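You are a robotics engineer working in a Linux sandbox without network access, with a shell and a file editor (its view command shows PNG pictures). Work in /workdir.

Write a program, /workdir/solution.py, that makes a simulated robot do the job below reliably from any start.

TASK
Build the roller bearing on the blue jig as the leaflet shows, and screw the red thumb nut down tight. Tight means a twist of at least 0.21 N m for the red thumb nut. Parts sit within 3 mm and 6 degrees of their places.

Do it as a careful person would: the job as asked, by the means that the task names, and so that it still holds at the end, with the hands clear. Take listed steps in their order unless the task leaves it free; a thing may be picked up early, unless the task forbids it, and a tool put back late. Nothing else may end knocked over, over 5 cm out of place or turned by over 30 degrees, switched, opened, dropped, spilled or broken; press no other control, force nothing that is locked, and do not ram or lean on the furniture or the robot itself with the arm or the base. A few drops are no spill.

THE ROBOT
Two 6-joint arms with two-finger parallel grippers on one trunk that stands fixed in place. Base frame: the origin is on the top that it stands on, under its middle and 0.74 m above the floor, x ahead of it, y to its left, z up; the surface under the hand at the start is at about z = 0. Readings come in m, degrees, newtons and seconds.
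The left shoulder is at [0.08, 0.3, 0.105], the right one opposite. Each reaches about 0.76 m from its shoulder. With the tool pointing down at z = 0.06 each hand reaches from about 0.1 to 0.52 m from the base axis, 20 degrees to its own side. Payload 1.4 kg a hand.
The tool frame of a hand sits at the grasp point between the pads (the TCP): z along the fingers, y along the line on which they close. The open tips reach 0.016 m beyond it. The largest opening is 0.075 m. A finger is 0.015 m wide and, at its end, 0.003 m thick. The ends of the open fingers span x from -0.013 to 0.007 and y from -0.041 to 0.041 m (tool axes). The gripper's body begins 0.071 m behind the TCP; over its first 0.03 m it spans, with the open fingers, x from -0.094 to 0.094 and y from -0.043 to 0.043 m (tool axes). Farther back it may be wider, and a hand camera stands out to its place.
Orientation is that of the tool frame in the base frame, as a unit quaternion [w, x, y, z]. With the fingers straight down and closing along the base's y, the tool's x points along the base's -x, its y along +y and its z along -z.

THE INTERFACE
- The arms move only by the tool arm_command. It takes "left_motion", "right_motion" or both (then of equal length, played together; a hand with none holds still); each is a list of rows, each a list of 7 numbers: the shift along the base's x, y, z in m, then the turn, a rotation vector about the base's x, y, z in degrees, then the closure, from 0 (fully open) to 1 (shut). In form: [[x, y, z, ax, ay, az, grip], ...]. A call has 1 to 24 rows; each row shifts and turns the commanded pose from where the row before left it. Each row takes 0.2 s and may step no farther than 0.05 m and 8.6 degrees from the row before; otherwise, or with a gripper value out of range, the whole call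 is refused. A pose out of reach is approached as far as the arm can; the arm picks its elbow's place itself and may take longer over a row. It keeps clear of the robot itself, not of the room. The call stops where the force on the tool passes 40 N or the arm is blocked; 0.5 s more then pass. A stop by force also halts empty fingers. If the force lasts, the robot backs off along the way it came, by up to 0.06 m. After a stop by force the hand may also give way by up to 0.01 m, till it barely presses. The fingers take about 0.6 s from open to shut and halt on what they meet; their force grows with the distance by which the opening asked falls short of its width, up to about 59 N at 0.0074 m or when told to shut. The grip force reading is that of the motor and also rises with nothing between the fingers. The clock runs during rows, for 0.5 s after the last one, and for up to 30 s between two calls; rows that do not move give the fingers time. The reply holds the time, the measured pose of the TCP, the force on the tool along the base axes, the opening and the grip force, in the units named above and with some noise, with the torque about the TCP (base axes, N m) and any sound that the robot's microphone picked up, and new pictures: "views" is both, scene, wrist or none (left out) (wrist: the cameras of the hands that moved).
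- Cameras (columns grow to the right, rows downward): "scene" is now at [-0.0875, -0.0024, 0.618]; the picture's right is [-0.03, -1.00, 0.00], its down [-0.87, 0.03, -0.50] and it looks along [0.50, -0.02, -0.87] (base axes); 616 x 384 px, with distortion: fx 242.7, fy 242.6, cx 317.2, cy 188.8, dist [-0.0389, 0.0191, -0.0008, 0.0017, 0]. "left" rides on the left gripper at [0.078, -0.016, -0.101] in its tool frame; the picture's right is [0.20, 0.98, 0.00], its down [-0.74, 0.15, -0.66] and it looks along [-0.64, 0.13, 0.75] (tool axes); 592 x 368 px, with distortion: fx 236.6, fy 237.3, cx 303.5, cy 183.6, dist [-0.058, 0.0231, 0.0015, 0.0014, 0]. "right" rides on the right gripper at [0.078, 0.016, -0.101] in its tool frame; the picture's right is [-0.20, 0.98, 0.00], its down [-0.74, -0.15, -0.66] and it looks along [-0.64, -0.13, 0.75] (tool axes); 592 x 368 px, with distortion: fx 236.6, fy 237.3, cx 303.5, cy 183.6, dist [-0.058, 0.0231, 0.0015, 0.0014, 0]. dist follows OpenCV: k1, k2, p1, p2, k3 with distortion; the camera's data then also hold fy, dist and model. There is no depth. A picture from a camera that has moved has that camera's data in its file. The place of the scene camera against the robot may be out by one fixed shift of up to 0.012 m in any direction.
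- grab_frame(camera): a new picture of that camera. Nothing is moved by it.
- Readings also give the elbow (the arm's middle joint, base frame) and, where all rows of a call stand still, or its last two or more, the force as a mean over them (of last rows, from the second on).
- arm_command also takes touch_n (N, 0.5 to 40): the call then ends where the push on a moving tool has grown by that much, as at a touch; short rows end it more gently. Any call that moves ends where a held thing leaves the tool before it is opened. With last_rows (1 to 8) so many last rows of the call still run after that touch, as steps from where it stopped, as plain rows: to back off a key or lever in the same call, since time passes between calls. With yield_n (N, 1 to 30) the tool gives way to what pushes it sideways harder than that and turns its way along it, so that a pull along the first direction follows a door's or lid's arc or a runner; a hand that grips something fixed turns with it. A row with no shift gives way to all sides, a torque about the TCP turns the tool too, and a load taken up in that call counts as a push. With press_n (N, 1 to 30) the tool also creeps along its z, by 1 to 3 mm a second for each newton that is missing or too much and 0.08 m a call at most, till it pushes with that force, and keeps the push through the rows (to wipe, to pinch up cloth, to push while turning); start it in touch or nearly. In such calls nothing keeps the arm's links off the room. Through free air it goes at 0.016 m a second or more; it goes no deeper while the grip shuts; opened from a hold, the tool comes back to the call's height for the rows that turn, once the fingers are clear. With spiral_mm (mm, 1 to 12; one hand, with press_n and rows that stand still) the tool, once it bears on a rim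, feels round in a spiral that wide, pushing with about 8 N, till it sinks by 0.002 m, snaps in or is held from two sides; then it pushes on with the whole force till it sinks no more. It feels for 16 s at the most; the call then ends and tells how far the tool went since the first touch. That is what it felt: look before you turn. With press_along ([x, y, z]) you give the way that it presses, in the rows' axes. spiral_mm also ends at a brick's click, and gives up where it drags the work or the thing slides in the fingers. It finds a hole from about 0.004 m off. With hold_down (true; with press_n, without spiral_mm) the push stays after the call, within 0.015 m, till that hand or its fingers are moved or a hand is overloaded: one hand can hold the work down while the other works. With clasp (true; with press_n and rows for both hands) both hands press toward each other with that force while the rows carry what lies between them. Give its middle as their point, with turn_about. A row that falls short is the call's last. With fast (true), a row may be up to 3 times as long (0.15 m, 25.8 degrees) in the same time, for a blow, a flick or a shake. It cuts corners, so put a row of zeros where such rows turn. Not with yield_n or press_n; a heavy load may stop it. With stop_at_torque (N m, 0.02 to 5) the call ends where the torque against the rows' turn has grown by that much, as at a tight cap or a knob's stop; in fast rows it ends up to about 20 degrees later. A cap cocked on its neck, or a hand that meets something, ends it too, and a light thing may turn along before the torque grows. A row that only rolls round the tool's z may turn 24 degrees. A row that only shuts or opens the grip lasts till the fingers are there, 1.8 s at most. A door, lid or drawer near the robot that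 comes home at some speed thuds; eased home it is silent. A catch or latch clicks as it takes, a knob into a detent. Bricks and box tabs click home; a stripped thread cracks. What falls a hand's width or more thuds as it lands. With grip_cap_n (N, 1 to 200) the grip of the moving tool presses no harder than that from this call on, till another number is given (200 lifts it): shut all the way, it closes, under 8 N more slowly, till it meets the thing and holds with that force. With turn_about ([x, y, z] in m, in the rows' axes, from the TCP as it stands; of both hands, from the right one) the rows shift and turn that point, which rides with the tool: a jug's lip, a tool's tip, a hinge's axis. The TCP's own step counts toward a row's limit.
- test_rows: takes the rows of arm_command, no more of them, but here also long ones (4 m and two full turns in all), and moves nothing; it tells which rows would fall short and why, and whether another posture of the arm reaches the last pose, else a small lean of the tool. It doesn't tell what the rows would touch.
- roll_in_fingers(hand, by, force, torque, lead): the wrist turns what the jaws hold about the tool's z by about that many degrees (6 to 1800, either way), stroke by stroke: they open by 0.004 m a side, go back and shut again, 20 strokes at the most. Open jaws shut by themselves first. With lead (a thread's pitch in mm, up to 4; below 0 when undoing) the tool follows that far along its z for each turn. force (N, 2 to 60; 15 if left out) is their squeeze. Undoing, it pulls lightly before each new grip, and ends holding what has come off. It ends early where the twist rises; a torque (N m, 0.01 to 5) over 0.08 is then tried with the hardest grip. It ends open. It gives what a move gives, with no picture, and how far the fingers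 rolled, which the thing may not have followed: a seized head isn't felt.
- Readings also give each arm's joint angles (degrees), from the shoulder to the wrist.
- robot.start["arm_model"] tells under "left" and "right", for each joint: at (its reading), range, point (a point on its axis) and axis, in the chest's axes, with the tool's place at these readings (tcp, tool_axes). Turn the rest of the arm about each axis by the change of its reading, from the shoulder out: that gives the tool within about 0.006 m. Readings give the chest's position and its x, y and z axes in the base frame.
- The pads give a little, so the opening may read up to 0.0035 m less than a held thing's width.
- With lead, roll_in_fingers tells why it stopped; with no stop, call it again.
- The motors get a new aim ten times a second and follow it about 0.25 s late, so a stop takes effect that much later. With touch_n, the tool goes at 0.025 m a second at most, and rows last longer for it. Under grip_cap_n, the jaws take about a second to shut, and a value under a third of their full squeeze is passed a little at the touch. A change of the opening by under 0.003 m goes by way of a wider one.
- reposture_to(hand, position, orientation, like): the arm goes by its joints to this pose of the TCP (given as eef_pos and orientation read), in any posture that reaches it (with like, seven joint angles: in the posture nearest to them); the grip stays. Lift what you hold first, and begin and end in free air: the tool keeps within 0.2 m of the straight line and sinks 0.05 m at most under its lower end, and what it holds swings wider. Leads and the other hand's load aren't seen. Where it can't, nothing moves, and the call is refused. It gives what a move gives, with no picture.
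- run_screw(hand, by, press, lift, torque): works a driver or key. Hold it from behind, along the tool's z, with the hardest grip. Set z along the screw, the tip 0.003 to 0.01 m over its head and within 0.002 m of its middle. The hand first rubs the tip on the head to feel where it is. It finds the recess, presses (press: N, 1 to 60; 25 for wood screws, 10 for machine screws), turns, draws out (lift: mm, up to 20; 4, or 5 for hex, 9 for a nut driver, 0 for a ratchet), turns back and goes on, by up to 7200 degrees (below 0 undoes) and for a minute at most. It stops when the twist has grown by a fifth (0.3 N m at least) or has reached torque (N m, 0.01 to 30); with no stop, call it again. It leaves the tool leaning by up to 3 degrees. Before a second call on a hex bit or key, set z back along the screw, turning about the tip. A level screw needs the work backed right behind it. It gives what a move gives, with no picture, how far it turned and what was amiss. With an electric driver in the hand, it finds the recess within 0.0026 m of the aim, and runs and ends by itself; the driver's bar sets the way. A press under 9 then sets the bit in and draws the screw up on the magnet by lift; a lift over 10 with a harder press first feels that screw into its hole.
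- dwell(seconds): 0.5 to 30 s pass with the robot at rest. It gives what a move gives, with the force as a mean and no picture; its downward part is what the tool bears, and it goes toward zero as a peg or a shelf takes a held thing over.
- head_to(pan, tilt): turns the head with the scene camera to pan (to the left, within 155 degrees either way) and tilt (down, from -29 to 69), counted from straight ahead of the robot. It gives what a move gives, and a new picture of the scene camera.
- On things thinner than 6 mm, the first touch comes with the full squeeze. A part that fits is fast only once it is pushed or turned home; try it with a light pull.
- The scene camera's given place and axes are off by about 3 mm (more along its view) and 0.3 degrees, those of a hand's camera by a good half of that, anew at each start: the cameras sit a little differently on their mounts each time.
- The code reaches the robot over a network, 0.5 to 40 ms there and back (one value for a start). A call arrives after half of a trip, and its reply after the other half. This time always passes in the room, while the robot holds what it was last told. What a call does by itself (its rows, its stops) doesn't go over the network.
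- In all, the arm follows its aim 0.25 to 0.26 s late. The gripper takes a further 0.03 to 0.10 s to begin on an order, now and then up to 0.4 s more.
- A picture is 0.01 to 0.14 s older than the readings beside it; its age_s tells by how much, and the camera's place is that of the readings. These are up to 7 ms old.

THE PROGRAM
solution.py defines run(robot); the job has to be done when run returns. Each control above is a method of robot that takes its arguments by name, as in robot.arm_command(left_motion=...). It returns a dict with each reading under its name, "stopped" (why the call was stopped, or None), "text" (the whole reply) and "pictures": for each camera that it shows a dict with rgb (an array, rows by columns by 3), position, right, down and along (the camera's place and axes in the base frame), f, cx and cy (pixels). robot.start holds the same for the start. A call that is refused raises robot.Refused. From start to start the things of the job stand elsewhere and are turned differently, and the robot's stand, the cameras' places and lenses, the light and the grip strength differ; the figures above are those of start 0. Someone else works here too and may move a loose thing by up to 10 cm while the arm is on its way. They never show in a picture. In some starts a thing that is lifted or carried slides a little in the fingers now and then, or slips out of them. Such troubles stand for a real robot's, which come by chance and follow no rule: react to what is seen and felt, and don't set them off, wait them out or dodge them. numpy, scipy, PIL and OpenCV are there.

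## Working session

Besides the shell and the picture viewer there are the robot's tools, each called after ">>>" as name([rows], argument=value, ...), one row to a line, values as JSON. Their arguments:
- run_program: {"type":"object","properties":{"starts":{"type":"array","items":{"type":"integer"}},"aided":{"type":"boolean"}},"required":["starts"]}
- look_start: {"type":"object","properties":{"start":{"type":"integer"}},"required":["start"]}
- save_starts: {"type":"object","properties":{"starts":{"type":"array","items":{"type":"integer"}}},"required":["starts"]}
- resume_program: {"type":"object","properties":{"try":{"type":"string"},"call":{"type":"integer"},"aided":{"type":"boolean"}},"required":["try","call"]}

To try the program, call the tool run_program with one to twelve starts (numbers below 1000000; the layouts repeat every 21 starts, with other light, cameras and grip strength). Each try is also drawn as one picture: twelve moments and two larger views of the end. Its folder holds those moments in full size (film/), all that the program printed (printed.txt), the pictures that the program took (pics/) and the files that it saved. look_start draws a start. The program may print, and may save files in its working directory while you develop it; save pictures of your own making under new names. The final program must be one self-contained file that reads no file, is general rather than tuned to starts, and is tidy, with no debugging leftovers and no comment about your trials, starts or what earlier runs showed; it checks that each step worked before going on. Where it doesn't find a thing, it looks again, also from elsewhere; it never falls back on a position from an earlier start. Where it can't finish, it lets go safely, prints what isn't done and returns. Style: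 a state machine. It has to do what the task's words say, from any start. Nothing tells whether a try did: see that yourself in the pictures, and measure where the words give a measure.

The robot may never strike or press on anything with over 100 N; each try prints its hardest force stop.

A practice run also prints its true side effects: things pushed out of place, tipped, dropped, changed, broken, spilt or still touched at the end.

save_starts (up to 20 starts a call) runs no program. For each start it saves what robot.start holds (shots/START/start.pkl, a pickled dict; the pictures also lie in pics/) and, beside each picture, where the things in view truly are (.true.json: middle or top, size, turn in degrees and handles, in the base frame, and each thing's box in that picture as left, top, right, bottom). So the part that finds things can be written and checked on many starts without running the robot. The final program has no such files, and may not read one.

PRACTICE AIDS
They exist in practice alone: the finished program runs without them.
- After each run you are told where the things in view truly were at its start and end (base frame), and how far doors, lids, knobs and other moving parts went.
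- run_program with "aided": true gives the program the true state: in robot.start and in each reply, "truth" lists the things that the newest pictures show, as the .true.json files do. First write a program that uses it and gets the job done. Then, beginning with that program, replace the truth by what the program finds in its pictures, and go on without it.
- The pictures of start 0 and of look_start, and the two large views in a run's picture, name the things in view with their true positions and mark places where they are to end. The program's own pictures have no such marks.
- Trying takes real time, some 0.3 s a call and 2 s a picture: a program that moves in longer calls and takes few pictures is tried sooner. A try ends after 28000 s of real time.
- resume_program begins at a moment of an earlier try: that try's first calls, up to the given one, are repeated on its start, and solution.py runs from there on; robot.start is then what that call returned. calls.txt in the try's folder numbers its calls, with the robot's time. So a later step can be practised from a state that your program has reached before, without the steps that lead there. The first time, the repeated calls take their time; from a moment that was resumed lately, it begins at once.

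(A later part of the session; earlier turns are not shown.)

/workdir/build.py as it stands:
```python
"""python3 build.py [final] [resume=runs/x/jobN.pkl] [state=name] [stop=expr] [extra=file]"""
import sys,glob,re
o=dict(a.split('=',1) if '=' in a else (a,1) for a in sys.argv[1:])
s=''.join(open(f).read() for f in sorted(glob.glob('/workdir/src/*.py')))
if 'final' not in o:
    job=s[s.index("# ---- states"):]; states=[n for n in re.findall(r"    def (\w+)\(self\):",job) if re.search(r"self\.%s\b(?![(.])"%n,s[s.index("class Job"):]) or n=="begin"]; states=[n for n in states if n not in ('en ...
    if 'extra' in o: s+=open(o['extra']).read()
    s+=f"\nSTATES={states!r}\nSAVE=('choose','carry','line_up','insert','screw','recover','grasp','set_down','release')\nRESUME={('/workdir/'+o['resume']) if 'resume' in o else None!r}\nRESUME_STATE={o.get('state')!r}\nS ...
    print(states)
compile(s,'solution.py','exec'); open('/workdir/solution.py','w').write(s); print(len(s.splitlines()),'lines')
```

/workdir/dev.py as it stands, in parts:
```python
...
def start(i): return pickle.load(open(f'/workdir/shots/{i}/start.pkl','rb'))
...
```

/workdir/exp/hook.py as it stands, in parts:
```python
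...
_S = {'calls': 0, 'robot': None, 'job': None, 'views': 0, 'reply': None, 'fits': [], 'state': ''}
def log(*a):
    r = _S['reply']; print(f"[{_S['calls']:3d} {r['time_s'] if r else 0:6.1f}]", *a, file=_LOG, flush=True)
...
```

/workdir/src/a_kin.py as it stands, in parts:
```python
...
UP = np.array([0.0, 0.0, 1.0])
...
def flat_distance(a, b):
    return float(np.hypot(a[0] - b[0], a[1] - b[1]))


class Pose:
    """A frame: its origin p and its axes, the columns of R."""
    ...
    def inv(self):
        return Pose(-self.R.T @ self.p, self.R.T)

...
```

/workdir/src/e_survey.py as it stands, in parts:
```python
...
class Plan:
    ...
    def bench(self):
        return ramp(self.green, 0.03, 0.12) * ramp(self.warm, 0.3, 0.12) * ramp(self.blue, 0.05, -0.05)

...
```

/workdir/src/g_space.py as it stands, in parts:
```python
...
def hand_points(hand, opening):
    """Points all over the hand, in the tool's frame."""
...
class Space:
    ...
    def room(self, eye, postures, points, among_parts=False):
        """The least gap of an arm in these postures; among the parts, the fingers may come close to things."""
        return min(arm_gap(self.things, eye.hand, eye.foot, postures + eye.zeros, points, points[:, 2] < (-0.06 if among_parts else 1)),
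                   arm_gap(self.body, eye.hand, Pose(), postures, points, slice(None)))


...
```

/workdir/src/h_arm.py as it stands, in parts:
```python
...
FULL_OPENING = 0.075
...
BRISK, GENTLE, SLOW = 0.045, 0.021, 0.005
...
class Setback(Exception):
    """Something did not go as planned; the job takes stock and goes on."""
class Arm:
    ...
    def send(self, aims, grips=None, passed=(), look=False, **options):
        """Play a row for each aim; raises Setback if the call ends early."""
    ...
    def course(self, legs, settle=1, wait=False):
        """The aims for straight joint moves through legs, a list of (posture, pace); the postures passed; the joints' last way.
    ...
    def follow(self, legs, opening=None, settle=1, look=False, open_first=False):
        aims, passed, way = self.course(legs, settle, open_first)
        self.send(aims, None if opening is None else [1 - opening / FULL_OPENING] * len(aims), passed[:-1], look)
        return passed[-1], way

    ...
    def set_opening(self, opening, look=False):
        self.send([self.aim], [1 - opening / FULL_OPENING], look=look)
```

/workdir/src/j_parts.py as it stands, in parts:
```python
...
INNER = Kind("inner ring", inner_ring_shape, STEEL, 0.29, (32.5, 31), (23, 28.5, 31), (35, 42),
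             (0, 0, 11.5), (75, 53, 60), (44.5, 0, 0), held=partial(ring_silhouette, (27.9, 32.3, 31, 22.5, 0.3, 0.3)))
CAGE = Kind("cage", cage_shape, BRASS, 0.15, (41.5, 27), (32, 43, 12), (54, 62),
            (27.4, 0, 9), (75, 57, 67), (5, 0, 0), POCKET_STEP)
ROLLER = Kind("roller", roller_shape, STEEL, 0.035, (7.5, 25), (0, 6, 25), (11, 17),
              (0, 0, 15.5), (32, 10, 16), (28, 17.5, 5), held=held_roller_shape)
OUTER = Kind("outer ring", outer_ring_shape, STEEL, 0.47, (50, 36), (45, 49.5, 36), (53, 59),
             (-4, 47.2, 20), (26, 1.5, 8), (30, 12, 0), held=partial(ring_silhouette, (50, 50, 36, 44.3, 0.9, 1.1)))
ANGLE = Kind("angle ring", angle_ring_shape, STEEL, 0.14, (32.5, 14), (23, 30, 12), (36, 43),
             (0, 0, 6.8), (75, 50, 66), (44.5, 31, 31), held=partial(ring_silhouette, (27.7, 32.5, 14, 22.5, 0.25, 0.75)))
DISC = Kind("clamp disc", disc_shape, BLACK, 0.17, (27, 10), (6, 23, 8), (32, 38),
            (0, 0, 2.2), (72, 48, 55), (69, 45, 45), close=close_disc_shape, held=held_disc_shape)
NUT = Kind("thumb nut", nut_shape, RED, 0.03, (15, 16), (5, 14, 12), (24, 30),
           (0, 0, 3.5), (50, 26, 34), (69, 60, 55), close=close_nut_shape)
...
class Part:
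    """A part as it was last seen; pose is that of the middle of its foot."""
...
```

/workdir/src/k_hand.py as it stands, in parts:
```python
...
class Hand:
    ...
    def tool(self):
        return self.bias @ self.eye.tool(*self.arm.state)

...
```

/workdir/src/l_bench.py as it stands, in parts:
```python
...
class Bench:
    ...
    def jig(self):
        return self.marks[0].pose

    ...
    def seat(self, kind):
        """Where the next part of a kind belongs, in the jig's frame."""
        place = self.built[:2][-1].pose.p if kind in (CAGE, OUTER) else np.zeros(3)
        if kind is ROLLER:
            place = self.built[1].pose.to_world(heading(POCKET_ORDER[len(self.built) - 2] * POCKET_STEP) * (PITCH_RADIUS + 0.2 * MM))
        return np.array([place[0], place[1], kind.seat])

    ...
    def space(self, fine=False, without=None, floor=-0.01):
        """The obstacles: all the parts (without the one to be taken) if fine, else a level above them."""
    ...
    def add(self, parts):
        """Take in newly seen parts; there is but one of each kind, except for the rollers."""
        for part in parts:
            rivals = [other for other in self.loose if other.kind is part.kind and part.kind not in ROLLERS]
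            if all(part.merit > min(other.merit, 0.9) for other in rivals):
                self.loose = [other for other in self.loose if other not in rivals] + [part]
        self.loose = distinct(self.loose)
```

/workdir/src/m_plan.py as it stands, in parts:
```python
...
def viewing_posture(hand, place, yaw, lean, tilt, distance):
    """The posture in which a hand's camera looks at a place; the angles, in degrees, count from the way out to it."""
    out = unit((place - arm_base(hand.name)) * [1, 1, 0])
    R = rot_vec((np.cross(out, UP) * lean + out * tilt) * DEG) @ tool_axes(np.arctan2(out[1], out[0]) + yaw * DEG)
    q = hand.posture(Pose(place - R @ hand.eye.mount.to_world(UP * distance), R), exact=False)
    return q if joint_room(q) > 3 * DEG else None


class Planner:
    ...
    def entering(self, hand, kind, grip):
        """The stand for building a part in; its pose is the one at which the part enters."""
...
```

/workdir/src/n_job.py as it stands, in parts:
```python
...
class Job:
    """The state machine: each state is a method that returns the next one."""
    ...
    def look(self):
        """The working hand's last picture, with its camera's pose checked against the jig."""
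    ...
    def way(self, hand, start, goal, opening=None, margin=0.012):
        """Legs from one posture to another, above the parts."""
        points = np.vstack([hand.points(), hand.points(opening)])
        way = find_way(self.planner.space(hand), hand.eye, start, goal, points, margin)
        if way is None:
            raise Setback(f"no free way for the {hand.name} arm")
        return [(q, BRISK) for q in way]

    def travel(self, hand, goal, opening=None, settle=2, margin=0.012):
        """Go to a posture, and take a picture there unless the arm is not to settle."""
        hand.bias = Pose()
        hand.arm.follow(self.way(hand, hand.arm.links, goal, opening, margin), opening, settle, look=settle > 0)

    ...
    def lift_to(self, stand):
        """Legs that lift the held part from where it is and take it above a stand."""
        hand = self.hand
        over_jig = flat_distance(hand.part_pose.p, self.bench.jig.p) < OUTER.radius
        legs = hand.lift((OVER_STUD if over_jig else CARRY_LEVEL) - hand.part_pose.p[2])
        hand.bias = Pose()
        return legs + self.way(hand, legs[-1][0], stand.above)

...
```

View /workdir/v/a.png

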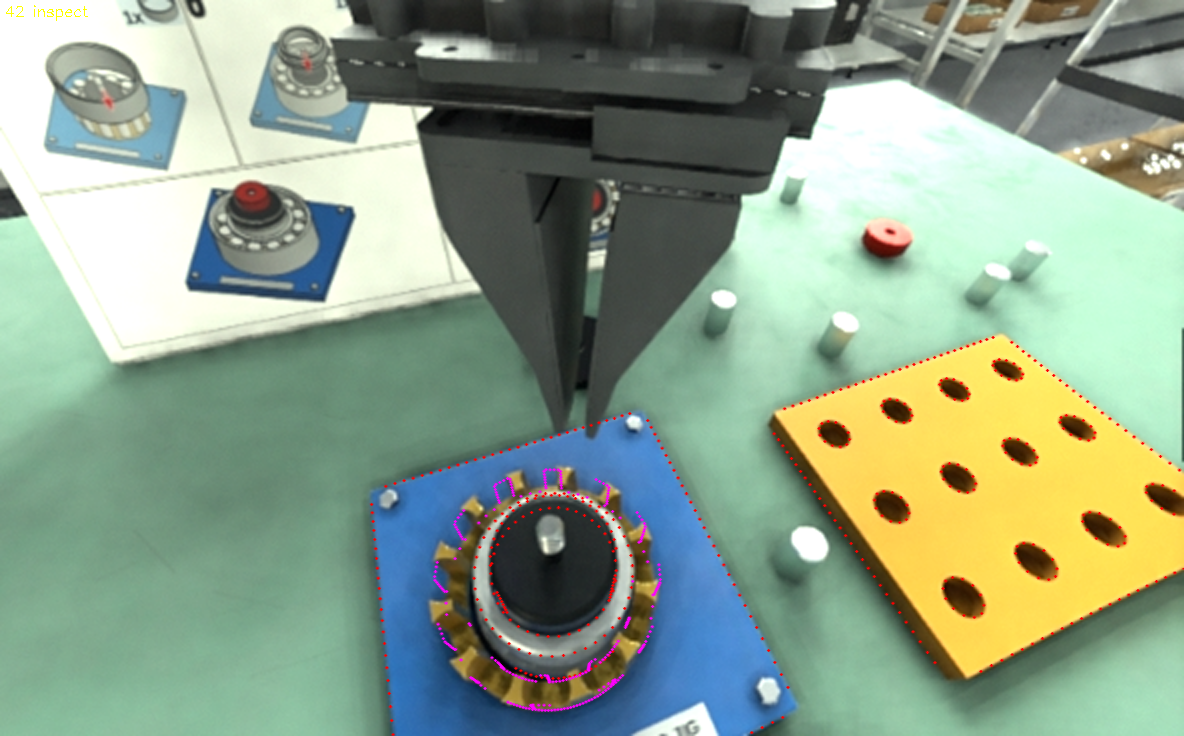

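```bash
cd /workdir && cat > exp/x_drop.py <<'E'

# ---- practice only: drop parts near the jig ----
_X = {'done': set(), 'rng': None, 'searches': 0}
FAKE_ROLLERS = True
_carry0, _built0, _search0, _recover0 = Job.carry, Job.built_in, Job.search, Job.recover
def _carry(self):
    hand, kind = self.hand, self.hand.part.kind
    if _X['rng'] is None:
        _X['rng'] = np.random.default_rng(int(abs(sum(self.robot.start['left_eef_pos']) + 7 * sum(self.robot.start['right_eef_pos'])) * 1e4))
        order = [INNER, CAGE, OUTER, ANGLE, DISC, NUT]
        _X['done'] = {k.name for k in order[:_X['rng'].integers(0, 4)]} | {'roller'}
    rng = _X['rng']
    if kind.name in _X['done']: return _carry0(self)
    _X['done'].add(kind.name)
    self.stand = self.planner.entering(hand, kind, hand.held.inv()) or self.planner.entering(hand, kind, self.move.grip)
    arm = hand.arm; aims, passed, way = arm.course(self.lift_to(self.stand), 2)
    d = [flat_distance((hand.eye.tool(q, 0, arm.load) @ hand.held).p, self.bench.jig.p) for q in aims]
    want = 0 if rng.random() < 0.35 else rng.uniform(0.0, 0.07)
    k = len(aims) - 1 if want == 0 else next((i for i, x in enumerate(d) if x < want), len(aims) - 3)
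    op = max(0.0, 1 - (arm.opening + 0.014) / FULL_OPENING)
    grips = [1.0] * k + [op] * (len(aims) - k)
    log('DROP', kind.name, 'want %.0f' % (want * 1e3), 'row', k, 'of', len(aims), np.round(np.array(d[max(0, k - 2):k + 2]) * 1e3))
    arm.send(aims[:k + 3] + [aims[:k + 3][-1]] * 2, grips[:k + 3] + [op] * 2)
    arm.set_opening(0.0); _X['dropped'] = kind
    raise Setback('slipped out (practice)')
def _recover(self):
    kind = _X.pop('dropped', None)
    nxt = _recover0(self)
    if kind:
        name = {'inner ring': 'ribbed inner ring', 'cage': 'brass cage', 'outer ring': 'wide outer ring', 'angle ring': 'thin angle ring', 'clamp disc': 'clamp disc', 'thumb nut': 'red thumb nut'}[kind.name]
        hand, q0, op = self.hand, self.hand.arm.links, self.hand.arm.opening; _S['state'] = 'dropview'; T = []
        for yaw in (-80, 0, 80):
            q = viewing_posture(hand, self.bench.jig.p, yaw, 0, 0, 0.24)
            if q is not None and self.planner.space(hand).room(hand.eye, [q], hand_points(hand.name, FULL_OPENING)) > 0.025:
                self.travel(hand, q, FULL_OPENING, margin=0.02); self.look()
                t = _S['reply']['truth']; T += [x for x in (t['things'] if isinstance(t, dict) else t) if x['name'] == name]
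        log('LANDED', kind.name, *([(np.array(T[0]['centre']) - self.bench.jig.p) * 1e3, 'tilt', T[0]['tilt'], 'yaw', T[0]['yaw'], T[0]['foot_top_z']] if T else ['unseen']))
        try: hand.arm.follow(self.way(hand, hand.arm.links, q0, op), op, 2, look=True)
        except Setback: hand.arm.follow([(q0, BRISK)], op, 2, look=True)
    return nxt
def _built(self, pose):
    r = _built0(self, pose); _X['searches'] = 0
    if FAKE_ROLLERS and len(self.bench.built) == 2:
        for k in range(12): self.bench.built.append(Part(ROLLER, Pose(self.bench.seat(ROLLER))))
    return r
def _search(self):
    _X['searches'] += 1
    return _search0(self) if _X['searches'] < 9 else log('GAVE UP SEARCH')
_carry.__name__, _recover.__name__, _search.__name__ = 'carry', 'recover', 'search'
Job.carry, Job.built_in, Job.search, Job.recover = _carry, _built, _search, _recover
E
python3 build.py extra=exp/x_drop.py stop="job.step.turned > 5"
```

```text
['begin', 'survey', 'search', 'choose', 'draw_near', 'approach', 'grasp', 'set_down', 'carry', 'line_up', 'insert', 'screw', 'regrip', 'release', 'inspect', 'press', 'recover', 'finish', 'give_up']
2722 lines
```

>>> run_program(starts=[0,1,2,3,5,6,7,9,10,11,12,13], aided=true)

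```text
start 0: the program ran to its end; ended at 320 s after 114 calls; force stops 0; side effects: none; picture: runs/041_start0/film.png
truly, at the start (base frame, m): bearing roller middle [0.371, 0.034, 0.013], turned -11.0 degrees; bearing roller middle [0.405, -0.027, 0.013], turned 166.0 degrees; bearing roller middle [0.161, -0.002, 0.013], turned 150.0 degrees; bearing roller middle [0.151, -0.265, 0.013], turned 159.0 degrees; bearing roller middle [0.386, -0.158, 0.013], turned 7.0 degrees; bearing roller middle [0.286, 0.178, 0.013], turned -119.0 degrees; bearing roller middle [0.143, -0.141, 0.013], turned 156.0 degrees; bearing roller middle [0.356, -0.216, 0.013], turned -36.0 degrees; bearing roller middle [0.521, -0.222, 0.013], turned 149.0 degrees; bearing roller middle [0.12, -0.034, 0.013], turned 118.0 degrees; bearing roller middle [0.264, -0.31, 0.013], turned -114.0 degrees; bearing roller middle [0.119, 0.108, 0.013], turned -142.0 degrees; ribbed inner ring middle [0.157, 0.18, 0.016], turned 170.0 degrees; brass cage middle [0.299, 0.31, 0.013], turned 5.0 degrees; wide outer ring middle [0.414, 0.465, 0.018], turned -38.0 degrees; clamp disc middle [0.41, 0.102, 0.005], turned -79.0 degrees
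truly, at the end (base frame, m): bearing roller middle [0.371, 0.034, 0.013], turned -11.0 degrees; bearing roller middle [0.405, -0.027, 0.013], turned 166.0 degrees; bearing roller middle [0.161, -0.002, 0.013], turned 150.0 degrees; bearing roller middle [0.151, -0.265, 0.013], turned 159.0 degrees; bearing roller middle [0.386, -0.158, 0.013], turned 7.0 degrees; bearing roller middle [0.286, 0.178, 0.013], turned -120.0 degrees; bearing roller middle [0.143, -0.141, 0.013], turned 156.0 degrees; bearing roller middle [0.356, -0.216, 0.013], turned -36.0 degrees; bearing roller middle [0.521, -0.222, 0.013], turned 149.0 degrees; bearing roller middle [0.12, -0.034, 0.013], turned 118.0 degrees; bearing roller middle [0.264, -0.31, 0.013], turned -114.0 degrees; bearing roller middle [0.119, 0.108, 0.013], turned -142.0 degrees; ribbed inner ring middle [0.27, 0.07, 0.028], turned 154.0 degrees; brass cage middle [0.27, 0.07, 0.025], turned -30.0 degrees; wide outer ring middle [0.273, 0.071, 0.03], turned -153.0 degrees; thin angle ring middle [0.192, 0.403, 0.007], turned 116.0 degrees
Setback: the cage has shifted in the fingers
Setback: slipped out (practice)
Setback: the outer ring has shifted in the fingers
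calls 114 built 14

start 1: the program ran to its end; ended at 534 s after 186 calls; force stops 0; side effects: none; picture: runs/041_start1/film.png
truly, at the start (base frame, m): bearing roller middle [0.2, -0.022, 0.013], turned 37.0 degrees; bearing roller middle [0.229, 0.047, 0.013], turned 94.0 degrees; bearing roller middle [0.439, -0.025, 0.013], turned 6.0 degrees; bearing roller middle [0.551, -0.164, 0.013], turned 70.0 degrees; bearing roller middle [0.398, -0.084, 0.013], turned 27.0 degrees; bearing roller middle [0.108, 0.003, 0.013], turned 28.0 degrees; bearing roller middle [0.115, 0.147, 0.013], turned -97.0 degrees; bearing roller middle [0.411, -0.265, 0.013], turned -48.0 degrees; bearing roller middle [0.24, -0.23, 0.013], turned 154.0 degrees; bearing roller middle [0.297, 0.017, 0.013], turned -137.0 degrees; bearing roller middle [0.158, -0.03, 0.013], turned 67.0 degrees; bearing roller middle [0.402, -0.215, 0.013], turned -143.0 degrees; ribbed inner ring middle [0.194, 0.2, 0.016], turned -9.0 degrees; brass cage middle [0.35, 0.315, 0.013], turned -83.0 degrees; wide outer ring middle [0.374, 0.475, 0.018], turned 77.0 degrees; thin angle ring middle [0.221, 0.383, 0.007], turned 82.0 degrees
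truly, at the end (base frame, m): bearing roller middle [0.217, -0.042, 0.013], turned -153.0 degrees; bearing roller middle [0.229, 0.047, 0.013], turned 94.0 degrees; bearing roller middle [0.439, -0.025, 0.013], turned 6.0 degrees; bearing roller middle [0.551, -0.164, 0.013], turned 70.0 degrees; bearing roller middle [0.398, -0.084, 0.013], turned 27.0 degrees; bearing roller middle [0.108, 0.003, 0.013], turned 28.0 degrees; bearing roller middle [0.115, 0.147, 0.013], turned -97.0 degrees; bearing roller middle [0.411, -0.265, 0.013], turned -48.0 degrees; bearing roller middle [0.24, -0.23, 0.013], turned 154.0 degrees; bearing roller middle [0.297, 0.017, 0.013], turned -137.0 degrees; bearing roller middle [0.155, -0.028, 0.013], turned 67.0 degrees; bearing roller middle [0.402, -0.215, 0.013], turned -143.0 degrees; ribbed inner ring middle [0.32, 0.12, 0.028], turned -24.0 degrees; brass cage middle [0.319, 0.12, 0.025], turned -150.0 degrees; wide outer ring middle [0.317, 0.119, 0.03], turned -1.0 degrees; thin angle ring middle [0.32, 0.12, 0.05], turned -78.0 degrees
Setback: slipped out (practice)
Setback: the angle ring has shifted in the fingers
Setback: the angle ring has shifted in the fingers
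Setback: the angle ring has shifted in the fingers
Setback: slipped out (practice)
Setback: the fingers did not get down beside the thumb nut
Setback: the fingers did not get down beside the thumb nut
Setback: slipped out (practice)
Setback: the thumb nut stands proud of its place
calls 186 built 17

start 2: the program ran to its end; ended at 227 s after 76 calls; force stops 0; side effects: none; picture: runs/041_start2/film.png
truly, at the start (base frame, m): bearing roller middle [0.459, -0.132, 0.013], turned -45.0 degrees; bearing roller middle [0.151, -0.349, 0.013], turned -13.0 degrees; bearing roller middle [0.53, -0.526, 0.013], turned 161.0 degrees; bearing roller middle [0.11, -0.182, 0.013], turned -136.0 degrees; bearing roller middle [0.347, -0.599, 0.013], turned 31.0 degrees; bearing roller middle [0.211, -0.536, 0.013], turned -65.0 degrees; bearing roller middle [0.459, -0.299, 0.013], turned -171.0 degrees; bearing roller middle [0.202, -0.377, 0.013], turned -124.0 degrees; bearing roller middle [0.401, -0.508, 0.013], turned 14.0 degrees; bearing roller middle [0.472, -0.067, 0.013], turned -57.0 degrees; bearing roller middle [0.21, -0.207, 0.013], turned 124.0 degrees; bearing roller middle [0.38, -0.589, 0.013], turned 91.0 degrees; ribbed inner ring middle [0.183, 0.17, 0.016], turned -85.0 degrees; brass cage middle [0.172, -0.04, 0.013], turned -47.0 degrees; wide outer ring middle [0.382, 0.097, 0.018], turned 98.0 degrees; thin angle ring middle [0.385, -0.046, 0.007], turned -66.0 degrees
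truly, at the end (base frame, m): bearing roller middle [0.459, -0.132, 0.013], turned -45.0 degrees; bearing roller middle [0.151, -0.349, 0.013], turned -13.0 degrees; bearing roller middle [0.11, -0.182, 0.013], turned -136.0 degrees; bearing roller middle [0.347, -0.599, 0.013], turned 31.0 degrees; bearing roller middle [0.211, -0.536, 0.013], turned -65.0 degrees; bearing roller middle [0.202, -0.377, 0.013], turned -124.0 degrees; bearing roller middle [0.401, -0.508, 0.013], turned 14.0 degrees; bearing roller middle [0.472, -0.067, 0.013], turned -57.0 degrees; bearing roller middle [0.21, -0.207, 0.013], turned 124.0 degrees; bearing roller middle [0.38, -0.589, 0.013], turned 91.0 degrees; ribbed inner ring middle [0.32, -0.18, 0.028], turned 110.0 degrees; brass cage middle [0.319, -0.181, 0.025], turned -121.0 degrees; wide outer ring middle [0.361, -0.09, 0.031], turned 134.0 degrees; thin angle ring middle [0.385, -0.046, 0.007], turned -66.0 degrees; red thumb nut middle [0.166, -0.279, 0.008], turned 101.0 degrees; roller rack middle [0.3, -0.4, 0.006], turned -90.0 degrees
Setback: slipped out (practice)
calls 76 built 14

start 3: the program ran to its end; ended at 208 s after 53 calls; force stops 0; side effects: none; picture: runs/041_start3/film.png
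truly, at the start (base frame, m): bearing roller middle [0.143, 0.238, 0.013], turned -41.0 degrees; bearing roller middle [0.423, -0.119, 0.013], turned 56.0 degrees; bearing roller middle [0.401, -0.163, 0.013], turned -143.0 degrees; bearing roller middle [0.141, 0.152, 0.013], turned 156.0 degrees; bearing roller middle [0.214, 0.091, 0.013], turned 160.0 degrees; bearing roller middle [0.364, -0.035, 0.013], turned 67.0 degrees; bearing roller middle [0.311, 0.199, 0.013], turned -110.0 degrees; bearing roller middle [0.086, -0.18, 0.013], turned -119.0 degrees; bearing roller middle [0.297, -0.288, 0.013], turned -60.0 degrees; bearing roller middle [0.144, -0.034, 0.013], turned -49.0 degrees; bearing roller middle [0.489, -0.243, 0.013], turned -142.0 degrees; bearing roller middle [0.123, -0.164, 0.013], turned -138.0 degrees; ribbed inner ring middle [0.449, 0.027, 0.016], turned 43.0 degrees; brass cage middle [0.238, 0.233, 0.013], turned 2.0 degrees; wide outer ring middle [0.309, 0.375, 0.018], turned -40.0 degrees; clamp disc middle [0.383, 0.23, 0.005], turned 159.0 degrees
truly, at the end (base frame, m): bearing roller middle [0.143, 0.238, 0.013], turned -41.0 degrees; bearing roller middle [0.423, -0.119, 0.013], turned 56.0 degrees; bearing roller middle [0.401, -0.163, 0.013], turned -143.0 degrees; bearing roller middle [0.141, 0.152, 0.013], turned 156.0 degrees; bearing roller middle [0.214, 0.091, 0.013], turned 160.0 degrees; bearing roller middle [0.364, -0.035, 0.013], turned 67.0 degrees; bearing roller middle [0.309, 0.204, 0.013], turned -105.0 degrees; bearing roller middle [0.086, -0.18, 0.013], turned -119.0 degrees; bearing roller middle [0.297, -0.288, 0.013], turned -60.0 degrees; bearing roller middle [0.144, -0.034, 0.013], turned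 -49.0 degrees; bearing roller middle [0.489, -0.243, 0.013], turned -142.0 degrees; bearing roller middle [0.123, -0.164, 0.013], turned -138.0 degrees; ribbed inner ring middle [0.32, 0.07, 0.028], turned -62.0 degrees; brass cage middle [0.306, 0.195, 0.013], turned 39.0 degrees; wide outer ring middle [0.309, 0.375, 0.018], turned -40.0 degrees; thin angle ring middle [0.153, 0.398, 0.007], turned 179.0 degrees
Setback: slipped out (practice)
calls 53 built 1

start 5: the program ran to its end; ended at 159 s after 38 calls; force stops 0; side effects: none; picture: runs/041_start5/film.png
truly, at the start (base frame, m): bearing roller middle [0.482, 0.173, 0.013], turned -129.0 degrees; bearing roller middle [0.166, 0.054, 0.013], turned -83.0 degrees; bearing roller middle [0.225, 0.061, 0.013], turned 173.0 degrees; bearing roller middle [0.14, -0.125, 0.013], turned -1.0 degrees; bearing roller middle [0.428, -0.135, 0.013], turned -161.0 degrees; bearing roller middle [0.446, -0.024, 0.013], turned -104.0 degrees; bearing roller middle [0.197, 0.012, 0.013], turned -106.0 degrees; bearing roller middle [0.24, 0.011, 0.013], turned 140.0 degrees; bearing roller middle [0.188, -0.057, 0.013], turned 38.0 degrees; bearing roller middle [0.131, 0.019, 0.013], turned -25.0 degrees; bearing roller middle [0.261, 0.255, 0.013], turned 91.0 degrees; bearing roller middle [0.306, -0.241, 0.013], turned -51.0 degrees; ribbed inner ring middle [0.18, 0.252, 0.016], turned 57.0 degrees; brass cage middle [0.365, 0.276, 0.013], turned -52.0 degrees; wide outer ring middle [0.389, 0.431, 0.018], turned 55.0 degrees; thin angle ring middle [0.16, 0.453, 0.007], turned -16.0 degrees
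truly, at the end (base frame, m): bearing roller middle [0.482, 0.173, 0.013], turned -129.0 degrees; bearing roller middle [0.166, 0.054, 0.013], turned -83.0 degrees; bearing roller middle [0.225, 0.061, 0.013], turned 173.0 degrees; bearing roller middle [0.14, -0.125, 0.013], turned -1.0 degrees; bearing roller middle [0.428, -0.135, 0.013], turned -161.0 degrees; bearing roller middle [0.446, -0.024, 0.013], turned -104.0 degrees; bearing roller middle [0.197, 0.012, 0.013], turned -106.0 degrees; bearing roller middle [0.24, 0.011, 0.013], turned 140.0 degrees; bearing roller middle [0.188, -0.057, 0.013], turned 38.0 degrees; bearing roller middle [0.131, 0.019, 0.013], turned -25.0 degrees; bearing roller middle [0.261, 0.255, 0.013], turned 91.0 degrees; bearing roller middle [0.306, -0.241, 0.013], turned -51.0 degrees; ribbed inner ring middle [0.286, 0.163, 0.028], turned 17.0 degrees; brass cage middle [0.365, 0.276, 0.013], turned -52.0 degrees; wide outer ring middle [0.389, 0.431, 0.018], turned 55.0 degrees; clamp disc middle [0.457, -0.196, 0.005], turned -83.0 degrees
Setback: slipped out (practice)
calls 38 built 0

start 6: the program ran to its end; ended at 240 s after 80 calls; force stops 0; side effects: none; picture: runs/041_start6/film.png
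truly, at the start (base frame, m): bearing roller middle [0.158, 0.079, 0.013], turned -167.0 degrees; bearing roller middle [0.213, 0.141, 0.013], turned 3.0 degrees; bearing roller middle [0.487, -0.049, 0.013], turned -13.0 degrees; bearing roller middle [0.2, -0.055, 0.013], turned -137.0 degrees; bearing roller middle [0.49, -0.125, 0.013], turned 93.0 degrees; bearing roller middle [0.063, -0.092, 0.013], turned 71.0 degrees; bearing roller middle [0.17, 0.124, 0.013], turned 14.0 degrees; bearing roller middle [0.208, 0.076, 0.013], turned 58.0 degrees; bearing roller middle [0.464, 0.086, 0.013], turned 27.0 degrees; bearing roller middle [0.449, 0.176, 0.013], turned 7.0 degrees; bearing roller middle [0.415, -0.108, 0.013], turned 80.0 degrees; bearing roller middle [0.515, -0.192, 0.013], turned 99.0 degrees; ribbed inner ring middle [0.241, 0.259, 0.016], turned 27.0 degrees; brass cage middle [0.371, 0.263, 0.013], turned 96.0 degrees; wide outer ring middle [0.464, 0.434, 0.018], turned 11.0 degrees; thin angle ring middle [0.28, 0.398, 0.007], turned 90.0 degrees
truly, at the end (base frame, m): bearing roller middle [0.158, 0.079, 0.013], turned -167.0 degrees; bearing roller middle [0.213, 0.141, 0.013], turned 3.0 degrees; bearing roller middle [0.487, -0.049, 0.013], turned -13.0 degrees; bearing roller middle [0.2, -0.055, 0.013], turned -137.0 degrees; bearing roller middle [0.49, -0.125, 0.013], turned 93.0 degrees; bearing roller middle [0.063, -0.092, 0.013], turned 71.0 degrees; bearing roller middle [0.17, 0.124, 0.013], turned 14.0 degrees; bearing roller middle [0.208, 0.076, 0.013], turned 58.0 degrees; bearing roller middle [0.464, 0.086, 0.013], turned 27.0 degrees; bearing roller middle [0.449, 0.176, 0.013], turned 7.0 degrees; bearing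 roller middle [0.415, -0.108, 0.013], turned 80.0 degrees; bearing roller middle [0.515, -0.192, 0.013], turned 99.0 degrees; ribbed inner ring middle [0.32, 0.12, 0.028], turned -51.0 degrees; brass cage middle [0.319, 0.121, 0.025], turned 31.0 degrees; wide outer ring middle [0.307, 0.108, 0.045], turned -38.0 degrees; thin angle ring middle [0.28, 0.398, 0.007], turned 90.0 degrees
Setback: slipped out (practice)
calls 80 built 14

start 7: the program ran to its end; ended at 197 s after 52 calls; force stops 0; side effects: none; picture: runs/041_start7/film.png
truly, at the start (base frame, m): bearing roller middle [0.44, 0.117, 0.013], turned -26.0 degrees; bearing roller middle [0.305, -0.294, 0.013], turned 5.0 degrees; bearing roller middle [0.461, -0.061, 0.013], turned 65.0 degrees; bearing roller middle [0.583, -0.145, 0.013], turned 114.0 degrees; bearing roller middle [0.295, 0.257, 0.013], turned 116.0 degrees; bearing roller middle [0.423, 0.206, 0.013], turned 119.0 degrees; bearing roller middle [0.164, 0.097, 0.013], turned 33.0 degrees; bearing roller middle [0.516, -0.211, 0.013], turned -87.0 degrees; bearing roller middle [0.335, -0.221, 0.013], turned 85.0 degrees; bearing roller middle [0.246, 0.019, 0.013], turned -132.0 degrees; bearing roller middle [0.435, -0.214, 0.013], turned -51.0 degrees; bearing roller middle [0.207, -0.027, 0.013], turned -133.0 degrees; ribbed inner ring middle [0.126, -0.023, 0.016], turned -79.0 degrees; brass cage middle [0.394, 0.308, 0.013], turned -76.0 degrees; wide outer ring middle [0.245, 0.382, 0.018], turned -173.0 degrees; thin angle ring middle [0.058, 0.17, 0.007], turned 105.0 degrees
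truly, at the end (base frame, m): bearing roller middle [0.305, -0.294, 0.013], turned 5.0 degrees; bearing roller middle [0.461, -0.061, 0.013], turned 65.0 degrees; bearing roller middle [0.583, -0.145, 0.013], turned 114.0 degrees; bearing roller middle [0.295, 0.257, 0.013], turned 116.0 degrees; bearing roller middle [0.453, 0.221, 0.007], turned 113.0 degrees; bearing roller middle [0.164, 0.097, 0.013], turned 33.0 degrees; bearing roller middle [0.516, -0.211, 0.013], turned -87.0 degrees; bearing roller middle [0.335, -0.221, 0.013], turned 85.0 degrees; bearing roller middle [0.246, 0.019, 0.013], turned -132.0 degrees; bearing roller middle [0.435, -0.214, 0.013], turned -51.0 degrees; bearing roller middle [0.207, -0.027, 0.013], turned -133.0 degrees; ribbed inner ring middle [0.32, 0.12, 0.028], turned -123.0 degrees; brass cage middle [0.381, 0.182, 0.022], turned -108.0 degrees; wide outer ring middle [0.245, 0.382, 0.018], turned -173.0 degrees; thin angle ring middle [0.058, 0.17, 0.007], turned 105.0 degrees; clamp disc middle [0.15, -0.18, 0.005], turned -99.0 degrees
Setback: slipped out (practice)
calls 52 built 1

start 9: the program ran to its end; ended at 164 s after 38 calls; force stops 0; side effects: none; picture: runs/041_start9/film.png
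truly, at the start (base frame, m): bearing roller middle [0.436, 0.072, 0.013], turned 25.0 degrees; bearing roller middle [0.429, -0.04, 0.013], turned 17.0 degrees; bearing roller middle [0.221, 0.192, 0.013], turned 67.0 degrees; bearing roller middle [0.093, 0.085, 0.013], turned -73.0 degrees; bearing roller middle [0.232, 0.137, 0.013], turned 2.0 degrees; bearing roller middle [0.123, -0.019, 0.013], turned -156.0 degrees; bearing roller middle [0.329, -0.122, 0.013], turned 87.0 degrees; bearing roller middle [0.227, 0.345, 0.013], turned -75.0 degrees; bearing roller middle [0.497, -0.001, 0.013], turned 150.0 degrees; bearing roller middle [0.462, -0.108, 0.013], turned -21.0 degrees; bearing roller middle [0.195, -0.023, 0.013], turned -145.0 degrees; bearing roller middle [0.182, 0.103, 0.013], turned -52.0 degrees; ribbed inner ring middle [0.437, 0.187, 0.016], turned 146.0 degrees; brass cage middle [0.322, 0.441, 0.013], turned 86.0 degrees; wide outer ring middle [0.046, 0.493, 0.018], turned 62.0 degrees; thin angle ring middle [0.437, 0.349, 0.007], turned 1.0 degrees
truly, at the end (base frame, m): bearing roller middle [0.436, 0.072, 0.013], turned 25.0 degrees; bearing roller middle [0.429, -0.04, 0.013], turned 17.0 degrees; bearing roller middle [0.221, 0.192, 0.013], turned 67.0 degrees; bearing roller middle [0.093, 0.085, 0.013], turned -73.0 degrees; bearing roller middle [0.232, 0.137, 0.013], turned 2.0 degrees; bearing roller middle [0.123, -0.019, 0.013], turned -156.0 degrees; bearing roller middle [0.329, -0.122, 0.013], turned 87.0 degrees; bearing roller middle [0.227, 0.345, 0.013], turned -75.0 degrees; bearing roller middle [0.497, -0.001, 0.013], turned 150.0 degrees; bearing roller middle [0.462, -0.108, 0.013], turned -21.0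 degrees; bearing roller middle [0.195, -0.023, 0.013], turned -145.0 degrees; bearing roller middle [0.182, 0.103, 0.013], turned -52.0 degrees; ribbed inner ring middle [0.519, 0.278, 0.03], turned -150.0 degrees; brass cage middle [0.322, 0.441, 0.013], turned 86.0 degrees; thin angle ring middle [0.437, 0.349, 0.007], turned 1.0 degrees; clamp disc middle [0.52, -0.094, 0.005], turned 99.0 degrees
Setback: slipped out (practice)
calls 38 built 0

start 10: the program ran to its end; ended at 159 s after 37 calls; force stops 0; side effects: none; picture: runs/041_start10/film.png
truly, at the start (base frame, m): bearing roller middle [0.122, 0.11, 0.013], turned 59.0 degrees; bearing roller middle [0.096, 0.046, 0.013], turned 0.0 degrees; bearing roller middle [0.429, -0.057, 0.013], turned -167.0 degrees; bearing roller middle [0.397, -0.003, 0.013], turned -103.0 degrees; bearing roller middle [0.261, -0.134, 0.013], turned 37.0 degrees; bearing roller middle [0.438, 0.147, 0.013], turned 67.0 degrees; bearing roller middle [0.117, 0.151, 0.013], turned 151.0 degrees; bearing roller middle [0.079, 0.107, 0.013], turned -78.0 degrees; bearing roller middle [0.53, -0.057, 0.013], turned -117.0 degrees; bearing roller middle [0.101, -0.067, 0.013], turned 50.0 degrees; bearing roller middle [0.134, 0.068, 0.013], turned -172.0 degrees; bearing roller middle [0.43, -0.142, 0.013], turned 39.0 degrees; brass cage middle [0.386, 0.387, 0.013], turned 67.0 degrees; wide outer ring middle [0.466, 0.531, 0.018], turned -90.0 degrees; thin angle ring middle [0.226, 0.552, 0.007], turned -21.0 degrees; clamp disc middle [0.194, 0.23, 0.005], turned -43.0 degrees
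truly, at the end (base frame, m): bearing roller middle [0.122, 0.11, 0.013], turned 59.0 degrees; bearing roller middle [0.096, 0.046, 0.013], turned 0.0 degrees; bearing roller middle [0.429, -0.057, 0.013], turned -167.0 degrees; bearing roller middle [0.397, -0.003, 0.013], turned -103.0 degrees; bearing roller middle [0.261, -0.134, 0.013], turned 37.0 degrees; bearing roller middle [0.438, 0.147, 0.013], turned 67.0 degrees; bearing roller middle [0.117, 0.151, 0.013], turned 151.0 degrees; bearing roller middle [0.079, 0.107, 0.013], turned -78.0 degrees; bearing roller middle [0.53, -0.057, 0.013], turned -117.0 degrees; bearing roller middle [0.101, -0.067, 0.013], turned 50.0 degrees; bearing roller middle [0.134, 0.068, 0.013], turned -172.0 degrees; bearing roller middle [0.43, -0.142, 0.013], turned 39.0 degrees; ribbed inner ring middle [0.317, 0.316, 0.031], turned 64.0 degrees; brass cage middle [0.387, 0.391, 0.013], turned 67.0 degrees; wide outer ring middle [0.466, 0.531, 0.018], turned -90.0 degrees; clamp disc middle [0.194, 0.23, 0.005], turned -43.0 degrees
Setback: slipped out (practice)
calls 37 built 0

start 11: the program ran to its end; ended at 174 s after 44 calls; force stops 0; side effects: none; picture: runs/041_start11/film.png
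truly, at the start (base frame, m): bearing roller middle [0.303, 0.217, 0.013], turned 108.0 degrees; bearing roller middle [0.182, -0.027, 0.013], turned -77.0 degrees; bearing roller middle [0.199, -0.287, 0.013], turned 96.0 degrees; bearing roller middle [0.103, -0.061, 0.013], turned -55.0 degrees; bearing roller middle [0.458, 0.046, 0.013], turned -108.0 degrees; bearing roller middle [0.435, 0.148, 0.013], turned 106.0 degrees; bearing roller middle [0.149, -0.126, 0.013], turned -44.0 degrees; bearing roller middle [0.348, -0.298, 0.013], turned -99.0 degrees; bearing roller middle [0.523, -0.25, 0.013], turned 46.0 degrees; bearing roller middle [0.428, 0.106, 0.013], turned -22.0 degrees; bearing roller middle [0.122, -0.214, 0.013], turned -145.0 degrees; bearing roller middle [0.127, -0.014, 0.013], turned 167.0 degrees; ribbed inner ring middle [0.402, 0.247, 0.016], turned 150.0 degrees; brass cage middle [0.181, 0.083, 0.013], turned 114.0 degrees; wide outer ring middle [0.344, 0.429, 0.018], turned -108.0 degrees; thin angle ring middle [0.174, 0.262, 0.007], turned -81.0 degrees
truly, at the end (base frame, m): bearing roller middle [0.303, 0.217, 0.013], turned 108.0 degrees; bearing roller middle [0.182, -0.027, 0.013], turned -77.0 degrees; bearing roller middle [0.199, -0.287, 0.013], turned 96.0 degrees; bearing roller middle [0.103, -0.061, 0.013], turned -55.0 degrees; bearing roller middle [0.458, 0.046, 0.013], turned -108.0 degrees; bearing roller middle [0.434, 0.146, 0.013], turned 105.0 degrees; bearing roller middle [0.149, -0.126, 0.013], turned -44.0 degrees; bearing roller middle [0.348, -0.298, 0.013], turned -99.0 degrees; bearing roller middle [0.523, -0.25, 0.013], turned 46.0 degrees; bearing roller middle [0.122, -0.214, 0.013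], turned -145.0 degrees; bearing roller middle [0.127, -0.014, 0.013], turned 167.0 degrees; ribbed inner ring middle [0.409, 0.11, 0.023], turned 103.0 degrees; brass cage middle [0.181, 0.083, 0.013], turned 114.0 degrees; wide outer ring middle [0.344, 0.429, 0.018], turned -108.0 degrees; thin angle ring middle [0.174, 0.262, 0.007], turned -81.0 degrees; clamp disc middle [0.435, -0.061, 0.005], turned -12.0 degrees
Setback: slipped out (practice)
calls 44 built 0

start 12: the program ran to its end; ended at 196 s after 61 calls; force stops 0; side effects: none; picture: runs/041_start12/film.png
truly, at the start (base frame, m): bearing roller middle [0.443, 0.136, 0.013], turned 81.0 degrees; bearing roller middle [0.394, 0.108, 0.013], turned 140.0 degrees; bearing roller middle [0.165, 0.114, 0.013], turned -133.0 degrees; bearing roller middle [0.161, 0.034, 0.013], turned 0.0 degrees; bearing roller middle [0.087, -0.007, 0.013], turned -93.0 degrees; bearing roller middle [0.052, -0.172, 0.013], turned 150.0 degrees; bearing roller middle [0.355, -0.123, 0.013], turned 56.0 degrees; bearing roller middle [0.291, -0.237, 0.013], turned -143.0 degrees; bearing roller middle [0.113, 0.056, 0.013], turned 136.0 degrees; bearing roller middle [0.063, 0.046, 0.013], turned -131.0 degrees; bearing roller middle [0.469, -0.218, 0.013], turned 61.0 degrees; bearing roller middle [0.518, -0.136, 0.013], turned 167.0 degrees; ribbed inner ring middle [0.249, 0.269, 0.016], turned 49.0 degrees; brass cage middle [0.067, 0.152, 0.013], turned 29.0 degrees; wide outer ring middle [0.213, 0.39, 0.018], turned 172.0 degrees; thin angle ring middle [0.401, 0.234, 0.007], turned -30.0 degrees
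truly, at the end (base frame, m): bearing roller middle [0.443, 0.136, 0.013], turned 81.0 degrees; bearing roller middle [0.394, 0.108, 0.013], turned 140.0 degrees; bearing roller middle [0.165, 0.114, 0.013], turned -133.0 degrees; bearing roller middle [0.161, 0.034, 0.013], turned 0.0 degrees; bearing roller middle [0.087, -0.007, 0.013], turned -93.0 degrees; bearing roller middle [0.052, -0.172, 0.013], turned 150.0 degrees; bearing roller middle [0.355, -0.123, 0.013], turned 56.0 degrees; bearing roller middle [0.291, -0.237, 0.013], turned -143.0 degrees; bearing roller middle [0.113, 0.056, 0.013], turned 136.0 degrees; bearing roller middle [0.063, 0.046, 0.013], turned -131.0 degrees; bearing roller middle [0.469, -0.218, 0.013], turned 61.0 degrees; bearing roller middle [0.518, -0.136, 0.013], turned 167.0 degrees; ribbed inner ring middle [0.27, 0.12, 0.028], turned 5.0 degrees; brass cage middle [0.27, 0.121, 0.025], turned 25.0 degrees; wide outer ring middle [0.286, 0.201, 0.036], turned 66.0 degrees; thin angle ring middle [0.401, 0.234, 0.007], turned -30.0 degrees
Setback: slipped out (practice)
Setback: slipped out (practice)
calls 61 built 14

start 13: the program ran to its end; ended at 236 s after 62 calls; force stops 0; side effects: none; picture: runs/041_start13/film.png
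truly, at the start (base frame, m): bearing roller middle [0.459, 0.257, 0.013], turned 28.0 degrees; bearing roller middle [0.375, -0.18, 0.013], turned 145.0 degrees; bearing roller middle [0.074, 0.115, 0.013], turned -137.0 degrees; bearing roller middle [0.488, 0.057, 0.013], turned 79.0 degrees; bearing roller middle [0.303, 0.36, 0.013], turned -82.0 degrees; bearing roller middle [0.346, 0.365, 0.013], turned 155.0 degrees; bearing roller middle [0.466, -0.085, 0.013], turned -67.0 degrees; bearing roller middle [0.169, 0.025, 0.013], turned 121.0 degrees; bearing roller middle [0.417, 0.105, 0.013], turned 129.0 degrees; bearing roller middle [0.429, 0.068, 0.013], turned -111.0 degrees; bearing roller middle [0.26, -0.133, 0.013], turned -62.0 degrees; bearing roller middle [0.212, 0.249, 0.013], turned -51.0 degrees; ribbed inner ring middle [0.314, 0.483, 0.016], turned 2.0 degrees; brass cage middle [0.162, 0.16, 0.013], turned -136.0 degrees; wide outer ring middle [0.455, 0.564, 0.018], turned -75.0 degrees; thin angle ring middle [0.129, 0.475, 0.007], turned 22.0 degrees
truly, at the end (base frame, m): bearing roller middle [0.459, 0.257, 0.013], turned 28.0 degrees; bearing roller middle [0.375, -0.18, 0.013], turned 145.0 degrees; bearing roller middle [0.074, 0.115, 0.013], turned -137.0 degrees; bearing roller middle [0.488, 0.057, 0.013], turned 79.0 degrees; bearing roller middle [0.297, 0.354, 0.013], turned -72.0 degrees; bearing roller middle [0.466, -0.085, 0.013], turned -67.0 degrees; bearing roller middle [0.169, 0.025, 0.013], turned 121.0 degrees; bearing roller middle [0.417, 0.105, 0.013], turned 129.0 degrees; bearing roller middle [0.429, 0.068, 0.013], turned -111.0 degrees; bearing roller middle [0.26, -0.133, 0.013], turned -62.0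 degrees; bearing roller middle [0.212, 0.249, 0.013], turned -51.0 degrees; ribbed inner ring middle [0.32, 0.22, 0.028], turned 41.0 degrees; brass cage middle [0.316, 0.11, 0.025], turned 175.0 degrees; wide outer ring middle [0.455, 0.564, 0.018], turned -75.0 degrees; clamp disc middle [0.46, 0.168, 0.005], turned -101.0 degrees; red thumb nut middle [0.524, -0.031, 0.008], turned -11.0 degrees
Setback: slipped out (practice)
Setback: slipped out (practice)
calls 62 built 1
```

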